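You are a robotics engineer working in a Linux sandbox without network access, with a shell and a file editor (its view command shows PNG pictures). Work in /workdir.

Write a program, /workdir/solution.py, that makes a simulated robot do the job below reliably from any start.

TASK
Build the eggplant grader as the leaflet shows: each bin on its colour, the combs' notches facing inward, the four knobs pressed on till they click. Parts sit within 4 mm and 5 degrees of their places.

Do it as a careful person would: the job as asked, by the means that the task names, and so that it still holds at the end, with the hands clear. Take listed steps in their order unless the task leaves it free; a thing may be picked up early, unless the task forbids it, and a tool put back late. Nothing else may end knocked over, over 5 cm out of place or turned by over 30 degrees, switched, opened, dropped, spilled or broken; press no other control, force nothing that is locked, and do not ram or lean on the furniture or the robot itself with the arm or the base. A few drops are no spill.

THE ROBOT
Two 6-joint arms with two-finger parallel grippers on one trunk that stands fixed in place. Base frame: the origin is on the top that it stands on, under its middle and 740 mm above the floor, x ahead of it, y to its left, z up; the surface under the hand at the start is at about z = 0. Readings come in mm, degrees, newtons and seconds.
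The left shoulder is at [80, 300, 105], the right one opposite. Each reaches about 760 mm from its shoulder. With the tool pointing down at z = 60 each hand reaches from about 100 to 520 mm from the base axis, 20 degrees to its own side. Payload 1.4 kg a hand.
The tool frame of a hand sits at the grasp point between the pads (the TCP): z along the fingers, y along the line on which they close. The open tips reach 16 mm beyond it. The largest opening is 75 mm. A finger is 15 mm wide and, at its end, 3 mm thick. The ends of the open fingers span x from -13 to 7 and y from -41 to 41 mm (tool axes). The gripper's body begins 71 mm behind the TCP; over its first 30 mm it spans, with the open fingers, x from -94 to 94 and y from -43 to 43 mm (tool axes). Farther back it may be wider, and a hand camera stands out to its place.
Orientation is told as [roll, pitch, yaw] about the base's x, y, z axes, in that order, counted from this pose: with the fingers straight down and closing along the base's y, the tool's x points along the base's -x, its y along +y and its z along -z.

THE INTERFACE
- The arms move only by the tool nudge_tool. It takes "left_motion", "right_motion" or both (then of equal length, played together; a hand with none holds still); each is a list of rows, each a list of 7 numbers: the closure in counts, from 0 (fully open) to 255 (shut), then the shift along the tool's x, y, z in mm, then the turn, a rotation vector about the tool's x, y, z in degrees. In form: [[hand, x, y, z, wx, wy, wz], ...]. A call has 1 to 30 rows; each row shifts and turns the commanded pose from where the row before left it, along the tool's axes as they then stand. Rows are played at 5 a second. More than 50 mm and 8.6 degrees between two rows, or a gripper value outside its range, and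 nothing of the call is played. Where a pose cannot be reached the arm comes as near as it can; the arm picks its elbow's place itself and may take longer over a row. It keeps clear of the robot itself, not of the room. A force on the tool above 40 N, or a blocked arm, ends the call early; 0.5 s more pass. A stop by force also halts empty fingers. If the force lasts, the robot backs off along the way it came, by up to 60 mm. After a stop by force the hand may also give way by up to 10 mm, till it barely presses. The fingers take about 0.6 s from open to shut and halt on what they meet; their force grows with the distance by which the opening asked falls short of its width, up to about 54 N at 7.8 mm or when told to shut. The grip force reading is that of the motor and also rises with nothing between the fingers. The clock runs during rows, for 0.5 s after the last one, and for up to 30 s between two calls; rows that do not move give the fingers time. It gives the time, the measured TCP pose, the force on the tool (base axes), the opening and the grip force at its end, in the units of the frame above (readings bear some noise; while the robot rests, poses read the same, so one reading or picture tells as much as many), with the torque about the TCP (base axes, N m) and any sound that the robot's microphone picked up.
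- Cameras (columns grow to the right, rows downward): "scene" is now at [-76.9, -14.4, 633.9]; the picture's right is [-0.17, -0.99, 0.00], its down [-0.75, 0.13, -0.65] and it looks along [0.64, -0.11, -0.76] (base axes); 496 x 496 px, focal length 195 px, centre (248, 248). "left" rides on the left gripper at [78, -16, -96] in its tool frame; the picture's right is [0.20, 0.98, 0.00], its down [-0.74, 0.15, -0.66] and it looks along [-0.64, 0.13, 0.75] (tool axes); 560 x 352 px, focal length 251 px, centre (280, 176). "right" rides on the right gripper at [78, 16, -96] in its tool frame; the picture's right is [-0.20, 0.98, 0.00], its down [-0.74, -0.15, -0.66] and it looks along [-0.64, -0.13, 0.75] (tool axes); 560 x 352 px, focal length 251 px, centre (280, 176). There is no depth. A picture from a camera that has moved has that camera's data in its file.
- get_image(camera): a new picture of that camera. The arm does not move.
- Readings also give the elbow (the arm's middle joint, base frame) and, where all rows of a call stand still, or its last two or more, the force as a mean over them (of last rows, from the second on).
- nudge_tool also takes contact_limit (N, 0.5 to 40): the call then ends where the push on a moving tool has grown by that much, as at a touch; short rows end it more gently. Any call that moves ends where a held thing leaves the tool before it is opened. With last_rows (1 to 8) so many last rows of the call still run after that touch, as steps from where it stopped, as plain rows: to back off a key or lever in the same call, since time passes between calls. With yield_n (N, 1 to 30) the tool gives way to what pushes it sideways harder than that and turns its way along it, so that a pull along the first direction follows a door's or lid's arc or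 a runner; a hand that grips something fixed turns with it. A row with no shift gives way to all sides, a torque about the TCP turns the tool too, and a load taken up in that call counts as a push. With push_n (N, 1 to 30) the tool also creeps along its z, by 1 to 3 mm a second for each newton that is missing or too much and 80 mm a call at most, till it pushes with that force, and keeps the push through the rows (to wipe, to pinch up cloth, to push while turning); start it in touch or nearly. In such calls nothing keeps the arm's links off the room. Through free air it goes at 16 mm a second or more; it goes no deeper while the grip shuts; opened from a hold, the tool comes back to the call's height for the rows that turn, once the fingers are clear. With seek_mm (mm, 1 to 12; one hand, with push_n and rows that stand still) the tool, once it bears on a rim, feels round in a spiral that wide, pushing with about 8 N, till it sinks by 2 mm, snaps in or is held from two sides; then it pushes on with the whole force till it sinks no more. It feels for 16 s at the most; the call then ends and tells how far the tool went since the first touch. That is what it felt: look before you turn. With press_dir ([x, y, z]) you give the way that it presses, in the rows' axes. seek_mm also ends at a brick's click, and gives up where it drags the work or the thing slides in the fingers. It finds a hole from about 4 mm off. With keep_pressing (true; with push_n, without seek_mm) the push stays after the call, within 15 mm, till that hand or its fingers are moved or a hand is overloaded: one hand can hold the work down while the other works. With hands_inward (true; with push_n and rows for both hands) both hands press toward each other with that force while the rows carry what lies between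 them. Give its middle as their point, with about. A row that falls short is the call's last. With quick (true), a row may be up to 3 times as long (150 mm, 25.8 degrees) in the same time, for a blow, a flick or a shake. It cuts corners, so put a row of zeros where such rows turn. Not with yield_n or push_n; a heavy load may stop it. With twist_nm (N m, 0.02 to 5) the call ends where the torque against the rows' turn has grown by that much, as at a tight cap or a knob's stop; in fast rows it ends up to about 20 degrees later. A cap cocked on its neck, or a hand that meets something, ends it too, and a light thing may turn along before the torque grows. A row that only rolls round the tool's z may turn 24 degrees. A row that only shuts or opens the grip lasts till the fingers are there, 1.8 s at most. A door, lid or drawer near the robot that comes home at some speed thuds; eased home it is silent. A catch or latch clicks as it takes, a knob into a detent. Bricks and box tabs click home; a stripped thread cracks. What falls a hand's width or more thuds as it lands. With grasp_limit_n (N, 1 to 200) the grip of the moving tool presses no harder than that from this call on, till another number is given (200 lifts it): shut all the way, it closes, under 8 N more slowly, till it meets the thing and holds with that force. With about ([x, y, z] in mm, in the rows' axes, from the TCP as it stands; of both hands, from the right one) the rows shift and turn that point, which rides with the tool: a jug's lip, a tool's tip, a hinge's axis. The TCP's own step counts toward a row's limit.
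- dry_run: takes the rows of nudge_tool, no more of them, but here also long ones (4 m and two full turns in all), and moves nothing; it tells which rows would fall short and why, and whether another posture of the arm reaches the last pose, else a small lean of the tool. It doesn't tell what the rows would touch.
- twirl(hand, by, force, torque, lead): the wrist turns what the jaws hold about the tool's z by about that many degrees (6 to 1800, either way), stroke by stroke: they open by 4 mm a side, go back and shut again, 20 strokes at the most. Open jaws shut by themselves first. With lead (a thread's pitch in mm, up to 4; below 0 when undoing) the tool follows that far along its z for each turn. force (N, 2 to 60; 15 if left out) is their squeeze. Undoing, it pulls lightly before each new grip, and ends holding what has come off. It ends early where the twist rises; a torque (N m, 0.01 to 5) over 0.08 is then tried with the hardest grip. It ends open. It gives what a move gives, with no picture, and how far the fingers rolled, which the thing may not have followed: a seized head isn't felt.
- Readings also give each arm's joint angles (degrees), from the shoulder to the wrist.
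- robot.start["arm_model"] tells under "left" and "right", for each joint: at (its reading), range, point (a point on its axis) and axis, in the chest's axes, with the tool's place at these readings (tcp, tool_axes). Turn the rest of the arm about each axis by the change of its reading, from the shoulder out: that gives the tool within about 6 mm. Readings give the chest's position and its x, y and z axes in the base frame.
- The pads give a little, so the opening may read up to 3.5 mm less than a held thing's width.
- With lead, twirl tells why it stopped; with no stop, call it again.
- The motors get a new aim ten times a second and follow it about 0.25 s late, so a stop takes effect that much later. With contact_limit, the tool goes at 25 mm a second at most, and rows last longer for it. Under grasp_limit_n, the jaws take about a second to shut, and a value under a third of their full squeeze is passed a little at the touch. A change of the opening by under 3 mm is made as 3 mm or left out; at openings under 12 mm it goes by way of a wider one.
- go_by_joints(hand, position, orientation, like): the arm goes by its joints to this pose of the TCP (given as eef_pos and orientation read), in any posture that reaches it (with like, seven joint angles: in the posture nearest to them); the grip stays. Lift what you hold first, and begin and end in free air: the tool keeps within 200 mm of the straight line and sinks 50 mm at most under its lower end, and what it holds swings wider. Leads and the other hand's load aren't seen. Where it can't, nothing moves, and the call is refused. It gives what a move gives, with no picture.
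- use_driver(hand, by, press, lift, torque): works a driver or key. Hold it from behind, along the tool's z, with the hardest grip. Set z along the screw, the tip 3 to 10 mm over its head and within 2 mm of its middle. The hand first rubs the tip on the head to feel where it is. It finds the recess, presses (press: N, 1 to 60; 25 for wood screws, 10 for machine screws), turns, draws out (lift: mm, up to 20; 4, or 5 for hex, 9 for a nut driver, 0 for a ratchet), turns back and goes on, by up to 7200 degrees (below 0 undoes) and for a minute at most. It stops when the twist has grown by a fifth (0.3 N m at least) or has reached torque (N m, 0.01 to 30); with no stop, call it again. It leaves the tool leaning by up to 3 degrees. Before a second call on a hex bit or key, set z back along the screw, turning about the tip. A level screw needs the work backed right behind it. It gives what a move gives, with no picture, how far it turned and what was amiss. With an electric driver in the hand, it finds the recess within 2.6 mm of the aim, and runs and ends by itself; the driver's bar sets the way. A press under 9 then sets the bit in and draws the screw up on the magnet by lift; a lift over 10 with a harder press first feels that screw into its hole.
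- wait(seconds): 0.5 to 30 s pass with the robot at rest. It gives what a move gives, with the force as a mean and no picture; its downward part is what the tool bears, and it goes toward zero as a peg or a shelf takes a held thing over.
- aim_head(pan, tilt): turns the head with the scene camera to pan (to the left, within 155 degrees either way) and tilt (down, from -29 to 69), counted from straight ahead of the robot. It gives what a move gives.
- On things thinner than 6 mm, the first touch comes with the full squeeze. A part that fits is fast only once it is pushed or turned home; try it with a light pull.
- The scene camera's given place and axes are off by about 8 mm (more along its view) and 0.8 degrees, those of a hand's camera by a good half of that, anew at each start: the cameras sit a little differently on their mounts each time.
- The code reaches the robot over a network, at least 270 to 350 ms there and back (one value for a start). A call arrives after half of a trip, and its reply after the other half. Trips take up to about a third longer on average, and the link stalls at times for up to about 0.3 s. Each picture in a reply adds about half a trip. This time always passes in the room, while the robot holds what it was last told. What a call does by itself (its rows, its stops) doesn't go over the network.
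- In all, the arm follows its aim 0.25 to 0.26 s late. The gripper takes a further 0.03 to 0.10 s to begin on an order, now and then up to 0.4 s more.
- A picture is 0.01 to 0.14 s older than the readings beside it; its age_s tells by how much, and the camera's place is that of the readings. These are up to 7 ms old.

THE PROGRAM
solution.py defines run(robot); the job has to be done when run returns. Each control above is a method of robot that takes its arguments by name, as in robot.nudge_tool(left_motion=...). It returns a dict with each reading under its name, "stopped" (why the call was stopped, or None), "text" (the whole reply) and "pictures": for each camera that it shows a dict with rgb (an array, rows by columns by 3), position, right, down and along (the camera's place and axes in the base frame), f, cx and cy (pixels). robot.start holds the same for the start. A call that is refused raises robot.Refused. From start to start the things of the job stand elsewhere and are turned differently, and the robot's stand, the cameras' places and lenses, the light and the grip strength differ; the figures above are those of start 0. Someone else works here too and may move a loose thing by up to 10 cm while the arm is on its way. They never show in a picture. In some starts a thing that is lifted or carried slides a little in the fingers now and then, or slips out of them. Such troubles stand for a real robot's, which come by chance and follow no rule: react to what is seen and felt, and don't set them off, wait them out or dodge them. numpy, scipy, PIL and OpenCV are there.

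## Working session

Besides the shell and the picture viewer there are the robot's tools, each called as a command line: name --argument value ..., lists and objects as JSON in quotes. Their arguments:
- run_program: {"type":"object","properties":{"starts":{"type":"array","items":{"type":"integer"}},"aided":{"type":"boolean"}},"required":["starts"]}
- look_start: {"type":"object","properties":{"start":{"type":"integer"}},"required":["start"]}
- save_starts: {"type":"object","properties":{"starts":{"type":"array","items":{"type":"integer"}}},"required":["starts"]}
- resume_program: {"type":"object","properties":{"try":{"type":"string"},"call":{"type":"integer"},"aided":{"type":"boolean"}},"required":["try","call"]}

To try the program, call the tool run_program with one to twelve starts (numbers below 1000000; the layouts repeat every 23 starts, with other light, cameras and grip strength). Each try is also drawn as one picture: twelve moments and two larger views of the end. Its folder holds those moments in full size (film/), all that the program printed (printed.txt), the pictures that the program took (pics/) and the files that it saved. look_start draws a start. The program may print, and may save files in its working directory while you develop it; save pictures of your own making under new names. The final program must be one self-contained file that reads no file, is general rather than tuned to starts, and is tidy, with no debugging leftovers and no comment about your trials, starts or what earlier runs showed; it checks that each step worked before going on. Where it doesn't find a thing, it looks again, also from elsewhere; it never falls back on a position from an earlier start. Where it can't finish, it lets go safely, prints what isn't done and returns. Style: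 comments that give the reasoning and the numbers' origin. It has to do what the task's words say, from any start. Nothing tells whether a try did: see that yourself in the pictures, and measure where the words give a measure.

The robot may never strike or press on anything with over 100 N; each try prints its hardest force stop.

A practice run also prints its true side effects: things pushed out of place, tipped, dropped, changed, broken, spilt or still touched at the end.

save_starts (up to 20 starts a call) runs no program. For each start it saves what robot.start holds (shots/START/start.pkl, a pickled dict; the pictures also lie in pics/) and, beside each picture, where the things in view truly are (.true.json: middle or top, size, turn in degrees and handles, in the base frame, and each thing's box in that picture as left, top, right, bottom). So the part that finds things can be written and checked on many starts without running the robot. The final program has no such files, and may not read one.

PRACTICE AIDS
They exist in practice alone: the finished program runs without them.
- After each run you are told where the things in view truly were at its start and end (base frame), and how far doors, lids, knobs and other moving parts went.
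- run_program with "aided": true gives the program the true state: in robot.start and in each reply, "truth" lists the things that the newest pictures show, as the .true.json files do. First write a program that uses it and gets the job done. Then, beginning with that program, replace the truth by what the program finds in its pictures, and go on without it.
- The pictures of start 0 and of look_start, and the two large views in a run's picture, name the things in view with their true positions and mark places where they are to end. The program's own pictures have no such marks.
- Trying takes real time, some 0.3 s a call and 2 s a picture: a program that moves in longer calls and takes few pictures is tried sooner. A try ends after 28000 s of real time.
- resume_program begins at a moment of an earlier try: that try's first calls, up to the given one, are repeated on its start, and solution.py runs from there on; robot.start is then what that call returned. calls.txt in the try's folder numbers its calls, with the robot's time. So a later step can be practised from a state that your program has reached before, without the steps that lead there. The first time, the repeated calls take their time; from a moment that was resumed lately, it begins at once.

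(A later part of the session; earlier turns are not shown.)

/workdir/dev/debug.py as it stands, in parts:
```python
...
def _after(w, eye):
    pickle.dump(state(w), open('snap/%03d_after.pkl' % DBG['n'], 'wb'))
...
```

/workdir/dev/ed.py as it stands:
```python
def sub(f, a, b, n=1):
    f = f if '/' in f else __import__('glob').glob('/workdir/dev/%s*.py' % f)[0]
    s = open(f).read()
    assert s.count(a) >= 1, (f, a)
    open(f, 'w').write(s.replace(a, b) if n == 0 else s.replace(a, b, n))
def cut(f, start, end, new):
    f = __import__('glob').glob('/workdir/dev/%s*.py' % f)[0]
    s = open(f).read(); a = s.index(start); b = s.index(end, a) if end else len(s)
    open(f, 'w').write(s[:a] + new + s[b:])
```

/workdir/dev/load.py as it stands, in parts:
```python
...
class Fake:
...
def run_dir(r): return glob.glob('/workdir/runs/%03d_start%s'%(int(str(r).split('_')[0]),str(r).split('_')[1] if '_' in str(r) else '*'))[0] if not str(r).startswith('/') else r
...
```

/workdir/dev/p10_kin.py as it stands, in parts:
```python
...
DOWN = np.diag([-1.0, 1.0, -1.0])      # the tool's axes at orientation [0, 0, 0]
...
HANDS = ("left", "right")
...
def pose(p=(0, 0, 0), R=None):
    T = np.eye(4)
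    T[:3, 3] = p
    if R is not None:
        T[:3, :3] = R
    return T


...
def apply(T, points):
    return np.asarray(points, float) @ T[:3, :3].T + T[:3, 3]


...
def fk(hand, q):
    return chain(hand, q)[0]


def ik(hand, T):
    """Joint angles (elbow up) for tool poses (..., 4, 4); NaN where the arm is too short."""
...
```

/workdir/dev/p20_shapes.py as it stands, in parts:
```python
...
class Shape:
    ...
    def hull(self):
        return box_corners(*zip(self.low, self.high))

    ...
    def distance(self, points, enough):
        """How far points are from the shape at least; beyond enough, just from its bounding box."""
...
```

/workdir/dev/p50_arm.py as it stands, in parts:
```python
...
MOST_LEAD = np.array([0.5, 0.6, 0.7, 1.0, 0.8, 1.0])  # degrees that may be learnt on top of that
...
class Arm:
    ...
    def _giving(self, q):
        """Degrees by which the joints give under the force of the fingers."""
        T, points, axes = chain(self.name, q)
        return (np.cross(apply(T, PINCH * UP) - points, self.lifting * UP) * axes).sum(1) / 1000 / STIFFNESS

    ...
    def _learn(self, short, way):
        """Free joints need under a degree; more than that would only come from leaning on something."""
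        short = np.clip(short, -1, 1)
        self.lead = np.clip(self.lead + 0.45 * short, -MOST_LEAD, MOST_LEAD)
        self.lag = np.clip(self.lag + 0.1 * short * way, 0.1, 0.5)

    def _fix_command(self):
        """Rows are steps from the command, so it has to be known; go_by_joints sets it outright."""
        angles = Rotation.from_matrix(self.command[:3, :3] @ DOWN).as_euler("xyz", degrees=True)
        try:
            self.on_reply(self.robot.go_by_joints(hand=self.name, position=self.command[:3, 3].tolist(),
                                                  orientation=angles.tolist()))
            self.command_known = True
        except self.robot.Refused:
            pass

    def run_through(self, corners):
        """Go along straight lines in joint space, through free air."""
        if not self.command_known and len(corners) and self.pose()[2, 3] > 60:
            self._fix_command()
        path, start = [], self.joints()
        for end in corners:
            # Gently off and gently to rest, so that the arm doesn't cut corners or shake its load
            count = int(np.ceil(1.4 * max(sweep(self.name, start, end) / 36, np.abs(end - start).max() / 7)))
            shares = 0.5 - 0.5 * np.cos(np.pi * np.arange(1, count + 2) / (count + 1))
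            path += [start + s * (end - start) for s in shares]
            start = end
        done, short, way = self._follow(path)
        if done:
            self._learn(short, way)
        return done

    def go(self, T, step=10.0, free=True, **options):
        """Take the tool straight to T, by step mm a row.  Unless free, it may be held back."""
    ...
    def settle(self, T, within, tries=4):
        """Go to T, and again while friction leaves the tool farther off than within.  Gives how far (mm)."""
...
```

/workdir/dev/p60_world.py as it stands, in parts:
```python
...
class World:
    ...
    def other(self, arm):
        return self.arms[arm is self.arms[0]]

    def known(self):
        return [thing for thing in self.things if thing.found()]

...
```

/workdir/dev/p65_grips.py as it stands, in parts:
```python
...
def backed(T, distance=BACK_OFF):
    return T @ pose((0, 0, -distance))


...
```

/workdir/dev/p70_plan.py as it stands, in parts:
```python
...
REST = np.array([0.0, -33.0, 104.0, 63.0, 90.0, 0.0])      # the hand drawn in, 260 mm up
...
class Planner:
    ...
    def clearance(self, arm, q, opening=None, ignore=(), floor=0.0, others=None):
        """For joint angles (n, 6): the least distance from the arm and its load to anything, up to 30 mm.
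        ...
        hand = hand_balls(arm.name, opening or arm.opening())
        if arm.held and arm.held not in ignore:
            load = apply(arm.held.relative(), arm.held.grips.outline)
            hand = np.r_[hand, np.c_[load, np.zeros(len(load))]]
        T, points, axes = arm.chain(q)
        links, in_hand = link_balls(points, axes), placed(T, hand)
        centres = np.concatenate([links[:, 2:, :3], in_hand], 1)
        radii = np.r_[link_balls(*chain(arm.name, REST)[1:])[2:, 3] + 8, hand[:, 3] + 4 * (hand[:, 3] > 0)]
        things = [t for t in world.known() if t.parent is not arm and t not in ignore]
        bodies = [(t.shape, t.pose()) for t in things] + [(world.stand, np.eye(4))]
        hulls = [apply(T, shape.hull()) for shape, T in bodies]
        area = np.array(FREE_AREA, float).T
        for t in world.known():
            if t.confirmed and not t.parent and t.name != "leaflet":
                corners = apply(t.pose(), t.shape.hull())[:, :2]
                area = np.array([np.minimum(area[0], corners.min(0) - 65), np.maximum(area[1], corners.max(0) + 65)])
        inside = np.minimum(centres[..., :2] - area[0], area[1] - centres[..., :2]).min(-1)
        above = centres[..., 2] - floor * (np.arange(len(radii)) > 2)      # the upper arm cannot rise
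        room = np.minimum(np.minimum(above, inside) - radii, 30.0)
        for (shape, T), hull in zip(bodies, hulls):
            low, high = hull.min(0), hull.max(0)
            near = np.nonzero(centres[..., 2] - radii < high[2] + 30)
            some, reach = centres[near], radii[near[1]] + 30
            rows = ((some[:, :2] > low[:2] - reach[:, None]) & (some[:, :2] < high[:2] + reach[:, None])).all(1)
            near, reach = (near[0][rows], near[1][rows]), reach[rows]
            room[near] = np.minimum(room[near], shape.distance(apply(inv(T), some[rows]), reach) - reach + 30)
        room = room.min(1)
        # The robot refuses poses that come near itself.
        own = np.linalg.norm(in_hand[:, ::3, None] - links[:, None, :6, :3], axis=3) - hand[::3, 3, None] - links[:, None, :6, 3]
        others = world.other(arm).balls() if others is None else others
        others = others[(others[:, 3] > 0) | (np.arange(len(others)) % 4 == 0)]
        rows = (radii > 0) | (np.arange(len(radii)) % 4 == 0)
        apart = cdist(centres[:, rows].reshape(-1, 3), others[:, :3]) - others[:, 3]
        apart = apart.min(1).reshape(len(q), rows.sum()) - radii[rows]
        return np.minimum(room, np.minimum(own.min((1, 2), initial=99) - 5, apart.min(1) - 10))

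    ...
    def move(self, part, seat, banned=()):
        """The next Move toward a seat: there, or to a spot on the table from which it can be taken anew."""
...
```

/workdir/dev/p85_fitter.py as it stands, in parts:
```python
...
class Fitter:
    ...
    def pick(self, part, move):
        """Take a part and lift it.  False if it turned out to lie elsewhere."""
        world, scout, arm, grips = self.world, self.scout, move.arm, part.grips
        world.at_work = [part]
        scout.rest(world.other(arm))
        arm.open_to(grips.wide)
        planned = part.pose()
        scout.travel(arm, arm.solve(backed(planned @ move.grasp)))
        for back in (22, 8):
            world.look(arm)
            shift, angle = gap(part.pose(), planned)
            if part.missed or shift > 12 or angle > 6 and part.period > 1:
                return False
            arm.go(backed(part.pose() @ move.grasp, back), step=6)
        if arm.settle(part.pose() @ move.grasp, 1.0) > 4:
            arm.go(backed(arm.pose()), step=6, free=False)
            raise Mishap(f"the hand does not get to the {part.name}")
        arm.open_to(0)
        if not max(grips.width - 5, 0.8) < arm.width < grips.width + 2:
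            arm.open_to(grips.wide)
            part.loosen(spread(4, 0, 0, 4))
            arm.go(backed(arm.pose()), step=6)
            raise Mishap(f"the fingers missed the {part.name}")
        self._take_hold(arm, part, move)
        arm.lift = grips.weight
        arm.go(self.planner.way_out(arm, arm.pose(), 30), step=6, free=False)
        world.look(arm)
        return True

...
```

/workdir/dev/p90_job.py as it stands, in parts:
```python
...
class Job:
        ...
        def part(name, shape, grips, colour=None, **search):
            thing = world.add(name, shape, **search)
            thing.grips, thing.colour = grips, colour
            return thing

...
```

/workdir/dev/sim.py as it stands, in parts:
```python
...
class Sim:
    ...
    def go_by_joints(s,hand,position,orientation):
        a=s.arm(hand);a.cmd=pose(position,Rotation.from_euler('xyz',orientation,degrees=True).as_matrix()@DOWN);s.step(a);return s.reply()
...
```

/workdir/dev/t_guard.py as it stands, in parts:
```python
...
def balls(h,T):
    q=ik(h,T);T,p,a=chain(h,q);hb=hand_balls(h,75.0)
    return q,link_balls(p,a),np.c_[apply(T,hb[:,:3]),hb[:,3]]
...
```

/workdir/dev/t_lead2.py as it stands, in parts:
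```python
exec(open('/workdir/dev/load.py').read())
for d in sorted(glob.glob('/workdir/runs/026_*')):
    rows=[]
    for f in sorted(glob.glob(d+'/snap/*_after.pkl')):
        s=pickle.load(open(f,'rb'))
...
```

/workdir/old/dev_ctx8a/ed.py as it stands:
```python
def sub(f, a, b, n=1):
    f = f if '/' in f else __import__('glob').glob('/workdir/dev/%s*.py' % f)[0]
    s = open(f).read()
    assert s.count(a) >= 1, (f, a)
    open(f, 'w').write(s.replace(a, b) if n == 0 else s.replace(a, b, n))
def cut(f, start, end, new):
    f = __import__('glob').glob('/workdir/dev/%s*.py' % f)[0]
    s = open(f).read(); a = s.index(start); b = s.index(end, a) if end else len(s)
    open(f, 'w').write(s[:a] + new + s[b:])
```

```bash
cd /workdir; cat > dev/t_lead3.py <<'E'
exec(open('/workdir/dev/load.py').read())
np.set_printoptions(precision=1)
for r in sys.argv[1:]:
  for k in (0,1):
    last=None;out=''
    for f in sorted(glob.glob(run_dir(r)+'/snap/*_after.pkl')):
        A=pickle.load(open(f,'rb'))['arms'][k]
        if np.abs(A['read']-REST)[1:].max()<7 and (last is None or np.abs(A['read']-last).max()>0.02):
            last=A['read'];out+='%s %s '%(f[-13:-10],ik(HANDS[k],A['command'])-A['read'])
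    print(r,k,re.sub(' +',' ',out.replace('. ',' ').replace('0.','.'))[:900])
E
OMP_NUM_THREADS=1 python3 dev/t_lead3.py 26_12 26_15 26_16
```

```text
26_12 0 001 [ .6 -.2 .2 -.4 .4 .2] 002 [-.6 .3 -.4 -.1 -.5 -.5] 003 [ .4 .1 -.3 .2 .5 .4] 004 [ .2 .1 -.3 0 .2 .1] 005 [ .3 .1 -.2 -0 .2 .2] 009 [-.1 -.1 -.3 .4 -.5 -0 ] 010 [-.1 -.1 -.3 .4 -.5 -0 ] 011 [-.1 -.1 -.3 .4 -.5 -0 ] 012 [-.1 -0 -.3 .5 -.3 0 ] 013 [-.1 -.1 -.1 .4 -.3 -0 ] 014 [-.1 -.1 -.1 .4 -.4 -0 ] 015 [-.2 -.1 -.1 .4 -.4 -.1] 016 [-.3 -.1 -0 .4 -.5 -.1] 018 [-.3 -.1 -0 .3 -.5 -.1] 023 [ .3 0 .1 -.1 .4 -.1] 024 [ .3 -0 .1 -.1 .4 -.1] 025 [ .1 -0 .2 -.2 .2 -.2] 026 [ .2 -.1 .2 -.2 .4 -.1] 029 [-.4 0 -0 0 -.4 -.1] 030 [-.4 0 0 0 -.4 -.1] 031 [-.3 -0 .1 0 -.2 -0 ] 032 [-.3 -0 .1 -0 -.2 -0 ] 033 [-.3 0 .1 .1 -.2 -0 ] 035 [-.3 0 .1 0 -.2 0 ] 036 [-.3 0 .1 0 -.3 -.1] 037 [-.3 0 .1 0 -.3 -0 ] 039 [-.3 0 .1 0 -.3 -0 ] 041 [-.3 .1 .1 .1 -.3 -0 ] 044 [-.1 .1 .1 .1 -.1 0 ] 045 [-.1 .1 .1 0 -.1 0 ] 047 [-.2 .1 .1 0 -.2 -.1] 048 [-.3 .1 .2 -0 -.3 -.1] 056 [-.3 .1 .3 -.1 -.3 -.1] 060 [-.2 .1 .3 -
26_12 1 001 [ .5 .2 0 -.4 .5 .5] 002 [ .4 -0 -.1 0 .4 .3] 003 [-.1 .3 -.3 .1 -.1 .1] 004 [-0 .3 -.3 .1 -.1 .1] 006 [-0 .3 -.2 .1 -0 .1] 007 [-0 .2 -.2 .1 -.1 0 ] 008 [ 0 .3 -.3 .2 -.1 .1] 009 [-.1 .1 -.1 .1 -.2 -.1] 010 [-.2 .2 -.2 .1 -.2 -.1] 016 [ .1 -.5 .2 -.3 .1 .3] 019 [ .6 -.1 .2 .2 .4 .3] 020 [ .5 -.1 .1 .3 .3 .3] 021 [ .6 -.1 .1 .3 .4 .3] 022 [ .6 -0 .1 .3 .4 .3] 027 [-.5 -.4 -.1 .4 -.4 -.6] 028 [-.5 -.4 -.2 .4 -.4 -.7] 076 [-.2 -.2 -.2 .6 .1 -.3] 077 [-.2 -.2 -.1 .6 .1 -.3] 078 [-.1 -.3 -0 .5 .1 -.2] 103 [-0 -.3 -.4 .5 -0 .2] 104 [ 0 -.3 -.4 .5 0 .3] 105 [-0 -.3 -.4 .6 -.1 .1] 106 [ 0 -.3 -.3 .5 -.1 .2] 116 [ .1 -.5 -.2 -0 .2 -0 ] 117 [ .1 -.5 -.1 -0 .1 -0 ] 118 [ .1 -.4 -.1 -0 .2 -0 ] 119 [-.2 -.3 -0 -0 -.2 -.1] 121 [-.2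 -.2 -.1 0 -.2 -.1] 122 [-.2 -.3 -0 0 -.2 -.1] 123 [-.2 -.3 -0 0 -.2 -0 ] 124 [-.2 -.3 -0 0 -.2 -0 ] 125 [-.1 -.3 0 0 -.1 -.1] 126 [-0 -.3 -0 .1 -.1 -0 ] 128 [-0 -.3 0 
26_15 0 001 [ .1 .2 .1 -.2 0 -.1] 002 [ .1 -.1 -.2 .1 0 .2] 003 [ .5 .2 -.5 .2 .4 .1] 004 [-.1 -.1 -.2 -.2 -.2 0 ] 005 [-.2 -.1 -.2 -.1 -.2 .1] 006 [-.1 -.1 -.2 -.1 -.1 .2] 010 [ .1 -.1 .2 -.3 -.1 .3] 012 [ .1 -.1 .1 -.3 -.1 .3] 013 [ .1 -.1 .1 -.2 -0 .4] 014 [ .1 -0 0 -.2 -0 .4] 015 [ .1 -0 0 -.2 .1 .4] 016 [ .1 -0 -0 -.1 .1 .4] 017 [ 0 -0 -0 -.1 0 .3] 018 [ 0 -0 -.1 -.1 0 .3] 022 [-.3 -.2 .2 -.1 -.1 .1] 023 [-.3 -.3 .2 -.2 -.1 .1] 024 [-.4 -.3 .2 -.2 -.1 .1] 025 [-.4 -.3 .1 -.2 -.1 .1] 028 [-.1 .2 -.1 -.1 -.1 -.1] 030 [-.8 .4 -.7 -0 -.7 -.2] 031 [-.8 .4 -.7 -.1 -.7 -.2] 032 [-.8 .4 -.6 0 -.7 -.2] 033 [-.8 .3 -.6 -0 -.7 -.2] 034 [-.7 .3 -.5 -0 -.7 -.1] 035 [-.7 .3 -.5 -.1 -.7 -.1] 036 [-.7 .4 -.6 0 -.7 -.1] 037 [-.7 .4 -.5 0 -.7 -.1] 038 [-.7 .4 -.5 -0 -.8 -.2] 039 [-.7 .4 -.5 -0 -.8 -.2] 040 [-.8 .3 -.4 -.1 -.8 -.2] 041 [-.8 .4 -.5 0 -.8 -.2] 044 [-.8 .4 -.4 0 -.8 -.2] 045 [-.6 .4 -.4 0 -.6 -.
26_15 1 001 [ .2 .4 -.3 .1 .1 .1] 002 [ .2 -.2 0 -.1 .1 .2] 003 [ 0 .3 -.1 0 0 -0 ] 004 [ .2 -.1 0 .1 .3 0 ] 005 [ .3 -.1 0 .1 .4 .1] 007 [ .2 -0 -.1 .1 .4 .1] 008 [ .2 -.1 -0 .1 .4 .1] 009 [ .2 -.1 0 0 .4 .1] 010 [ .3 -.2 .1 0 .4 .2] 011 [ .4 -.2 .1 0 .5 .3] 016 [ .2 .1 -.5 0 .4 -.4] 020 [ .3 -.2 .1 .1 .2 -.2] 021 [ .3 -.1 .1 .2 .2 -.2] 026 [ .3 .1 -.2 .4 -0 .4] 027 [ .2 .1 -.2 .4 -.1 .4] 028 [-0 .1 -.1 -0 .3 .1] 029 [ .7 .3 -.2 -.2 .8 .3] 065 [ .7 -.1 -0 0 .5 .7] 066 [ .7 -.1 0 0 .5 .7] 067 [ .7 -.1 0 -0 .5 .7] 068 [ .8 -0 -0 0 .7 .8] 093 [ .6 -.1 -0 .1 .8 -0 ] 094 [ .6 -.1 -0 .1 .8 -0 ] 095 [ .6 -.1 .1 -0 .7 -0 ] 096 [ .7 -.1 .1 0 .8 0 ] 105 [ .8 -.1 .2 -.5 .4 .1] 106 [ .8 -.1 .2 -.5 .4 .1] 117 [ 1 -.1 .1 -0 1.3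 .6] 118 [ 1 -.1 .1 -0 1.3 .6] 119 [ 1.1 -.1 .1 -0 1.3 .6] 120 [ 1.1 -.1 .2 -.1 1.3 .6] 129 [.4 .1 .1 .2 .9 .4] 130 [.5 .1 .1 .2 .9 .5] 131 [.5 .1 .1 .2 .9 .5] 132 [.5 .1 .2 .2 .9 .5] 
26_16 0 001 [ .6 -.1 .1 -0 .3 0 ] 002 [-.3 -.1 0 -.2 -.3 -.1] 003 [ .6 0 -.1 .1 .3 -0 ] 004 [ .4 -0 -.1 .1 .3 -0 ] 005 [ .3 -0 -0 0 .3 -.1] 009 [ .2 -.5 .7 -.5 -.2 .3] 010 [ .3 -.5 .7 -.5 -.1 .3] 012 [ .2 -.5 .6 -.5 -.2 .3] 013 [ .2 -.5 .6 -.5 -.2 .3] 014 [ .3 -.5 .6 -.5 0 .4] 017 [ .3 -.5 .6 -.5 -.1 .3] 019 [-.2 -.4 .1 .1 -.5 .2] 020 [-.2 -.4 .1 .1 -.5 .2] 021 [-.1 -.4 .2 .1 -.3 .3] 022 [-.2 -.4 .3 0 -.4 .2] 023 [-.1 -.4 .3 0 -.4 .2] 024 [-.2 -.4 .4 -0 -.4 .2] 025 [-.1 -.4 .4 -0 -.3 .2] 026 [-0 -.4 .4 -.1 -.3 .2] 027 [-.1 -.4 .4 -.1 -.4 .1] 029 [-.1 -.4 .4 -.1 -.4 .1] 030 [-.1 -.4 .4 -.1 -.4 .1] 034 [ .1 -.4 .4 -.1 -.2 .2] 044 [ .1 -.4 .4 -.1 -.2 .2] 046 [-0 -.4 .4 -.1 -.3 .1] 071 [ 0 -.4 .4 -.2 .1 .2] 072 [ 0 -.4 .3 -.2 .1 .2] 073 [-0 -.4 .3 -.1 0 .2] 074 [-0 -.4 .1 -0 0 .2] 083 [ 0 -.7 .7 -.1 -.6 .2] 134 [ .8 -.3 .5 .1 .5 .3] 135 [ .8 -.4 .5 -0 .5 .3] 158 [ .3 -.3 .2 -.5 .2 .2] 159 [ .4 -.3 .
26_16 1 001 [-.4 -0 -.1 .3 -0 .3] 002 [ .4 .1 0 -.1 .2 -.1] 003 [ 0 0 -.2 -0 .3 .5] 004 [ 0 0 -.2 -0 .3 .5] 005 [ 0 -0 -.1 -0 .3 .5] 006 [-.2 -0 -.1 -0 -.1 .1] 008 [-.2 -.1 -.1 -0 -.1 .1] 009 [-.1 -.2 .2 -.2 -.1 .1] 010 [ .1 -.2 .2 -.2 .1 .2] 011 [ 0 -.2 .2 -.2 .1 .2] 015 [ .2 .1 -.5 .3 .3 .1] 018 [-0 -.2 .1 .2 -.3 .3] 058 [-.8 -.2 -.3 0 -.2 -0 ] 059 [-.8 -.3 -.2 -0 -.2 -0 ] 060 [-.8 -.3 -.2 0 -.2 -0 ] 061 [-.8 -.3 -.1 -0 -.2 -0 ] 084 [ .1 -.1 .2 -.1 .2 -.2] 085 [ .1 -.1 .2 -.1 .2 -.2] 086 [ .1 -.1 .1 -.1 .1 -.3] 087 [ .1 -.2 .2 -.2 .1 -.3] 096 [-.6 -.2 -.3 -.4 -.1 -.1] 097 [-.6 -.2 -.2 -.4 -.1 -.1] 098 [-.5 -.2 -.2 -.4 -.1 -.1] 099 [-.5 -.2 -.2 -.4 -.1 -.1] 109 [-.2 .1 -.5 0 .2 0 ] 110 [-.2 .1 -.5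 -0 .2 0 ] 111 [-.2 .1 -.5 0 .2 0 ] 112 [-.4 .1 -.4 -0 -0 -.1] 122 [-.3 .2 -.3 -.4 .1 .3] 123 [-.3 .2 -.3 -.4 .1 .3] 124 [-.4 .3 -.3 -.3 -0 .1] 125 [-.4 .3 -.3 -.4 -0 .1] 136 [ .1 .1 -.1 -.8 .2 .5] 137
```

```bash
cd /workdir; python3 - <<'E'
exec(open('/workdir/dev/ed.py').read())
sub('p70','''        things = [t for t in world.known() if t.parent is not arm and t not in ignore]
        bodies = [(t.shape, t.pose()) for t in things] + [(world.stand, np.eye(4))]
        hulls = [apply(T, shape.hull()) for shape, T in bodies]
''','''        bodies = [(t.shape, t.pose()) for t in world.known() if t.parent is not arm and t not in ignore]
        hulls = [apply(T, shape.hull()) for shape, T in bodies]
''')
cut('p70','''        room = room.min(1)
        # The robot refuses''','''        others = world.other(arm).balls()''','''        own = np.linalg.norm(in_hand[:, ::3, None] - links[:, None, :6, :3], axis=3) - hand[::3, 3, None] - links[:, None, :6, 3]
        body = np.minimum(own.min((1, 2), initial=99) - 5, (world.stand.distance(centres, radii + 55) - radii).min(1))
        # The robot keeps clear of itself by a coarser model, which begins to refuse poses some 20 mm out.
        body = np.maximum(body - 20, np.minimum(body, 2 + body / 10))
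''')
sub('p70','''        return np.minimum(room, np.minimum(own.min((1, 2), initial=99) - 5, apart.min(1) - 10))''','''        return np.min([room.min(1), body, apart.min(1) - 10], 0)''')
sub('p50','''        """Free joints need under a degree; more than that would only come from leaning on something."""
        short = np.clip(short, -1, 1)
''','''        """Free joints need under a degree.  If they seem to need more, the command is not what it is taken for:
        steps add up their rounding, and the robot cuts small ones short near its body without a word."""
        self.command_known &= np.abs(short).max() < 1.5 and (np.abs(self.lead + 0.45 * short) < MOST_LEAD).all()
        short = np.clip(short, -1, 1)
''')
sub('p50','''        angles = Rotation.from_matrix(self.command[:3, :3] @ DOWN).as_euler("xyz", degrees=True)
        try:
            self.on_reply(self.robot.go_by_joints(hand=self.name, position=self.command[:3, 3].tolist(),
                                                  orientation=angles.tolist()))
            self.command_known = True
        except self.robot.Refused:
            pass
''','''        T = fk(self.name, self.read + self._giving(self.read))
        angles = Rotation.from_matrix(T[:3, :3] @ DOWN).as_euler("xyz", degrees=True)
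        with suppress(self.robot.Refused):
            self.on_reply(self.robot.go_by_joints(hand=self.name, position=T[:3, 3].tolist(), orientation=angles.tolist()))
            self.command, self.command_known, self.lead = T, True, np.zeros(6)
''')
sub('p50','''        """Go along straight lines in joint space, through free air."""
        if not self.command_known and len(corners) and self.pose()[2, 3] > 60:
''','''        """Go along straight lines in joint space, through free air.  False if it does not get there."""
        if not self.command_known:
''')
sub('p50','''        if done:
            self._learn(short, way)
        return done

    def go(''','''        if done:
            self._learn(short, way)
        return done and np.abs(short).max() < 2

    def go(''')
sub('p85','''            arm.go(backed(part.pose() @ move.grasp, back), step=6)
        if arm.settle(part.pose() @ move.grasp, 1.0) > 4:
''','''            there = arm.go(backed(part.pose() @ move.grasp, back), step=6)
            if not there:
                break
        if not there or arm.settle(part.pose() @ move.grasp, 1.0) > 4:
''')
E
cat > dev/t_guard3.py <<'E'
exec(open('/workdir/dev/load.py').read())
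S,OK=pickle.load(open('/workdir/dev/guard.pkl','rb'))
j=Job(Fake(0));w=j.world
for a in w.arms: a.read=REST.copy();a.moments=0*a.moments
def c(L):
    out=[]
    for k,h in enumerate(HANDS):
        q=ik(h,np.array([s[1] for s in L if s[0]==h]));q=q[~np.isnan(q).any(1)];out.append(j.planner.clearance(w.arms[k],q,floor=-99))
    return np.concatenate(out)
a,b=c(S),c(OK[::3])
for t in (2,3,4,6,9,15,20): print(t,'refused above: %.2f'%(a>t).mean(),'ok above %.2f'%(b>t).mean())
E
OMP_NUM_THREADS=1 python3 dev/t_guard3.py; grep -n "def tool_pose" -B3 -A12 dev/p10_kin.py; grep -n "tool_pose\|shifted\|yaw_of" dev/p*.py | grep -v "def "
```

```text
2 refused above: 0.28 ok above 0.80
3 refused above: 0.16 ok above 0.76
4 refused above: 0.04 ok above 0.69
6 refused above: 0.02 ok above 0.64
9 refused above: 0.01 ok above 0.61
15 refused above: 0.00 ok above 0.55
20 refused above: 0.00 ok above 0.50
101-    return v / np.maximum(np.linalg.norm(v, axis=-1, keepdims=True), 1e-12)
102-
103-
104:def tool_pose(p, yaw=0.0, lean=0.0, roll=0.0):
105-    """Tool at p whose fingers lean forward by lean, forward being the direction yaw."""
106-    return pose(p, rot("z", yaw) @ rot("y", -lean) @ rot("x", roll) @ DOWN)
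107-
108-
109-# Link lengths and ranges from robot.start["arm_model"].  Joint angles are kept as the right arm
110-# reads them; the left arm reads joints 1, 5 and 6 mirrored.
111-ARM_AXIS = {"left": np.array([60.0, 300.0, 0.0]), "right": np.array([60.0, -300.0, 0.0])}
112-SHOULDER = (20.0, 105.0)               # out from the arm's upright axis, and height
113-UPPER_ARM = 264.0
114-FOREARM = np.hypot(245.0, 60.0)
115-FOREARM_KINK = np.degrees(np.arctan2(60.0, 245.0))
116-WRIST_DROP = 74.0                      # joint 4 to where joints 5 and 6 cross
```

```bash
cd /workdir && wc -l dev/p[0-9]*.py && ls
```

```text
   198 dev/p10_kin.py
   171 dev/p20_shapes.py
   247 dev/p25_parts.py
   338 dev/p30_vision.py
   174 dev/p40_belief.py
   244 dev/p50_arm.py
   313 dev/p60_world.py
   200 dev/p65_grips.py
   259 dev/p70_plan.py
   174 dev/p80_survey.py
   261 dev/p85_fitter.py
   102 dev/p90_job.py
  2681 total
__pycache__
build.sh
dev
lg.sh
mont.py
old
pics
runs
shots
showtruth.py
showtruth2.py
solution.py
st.sh
start0
v
```

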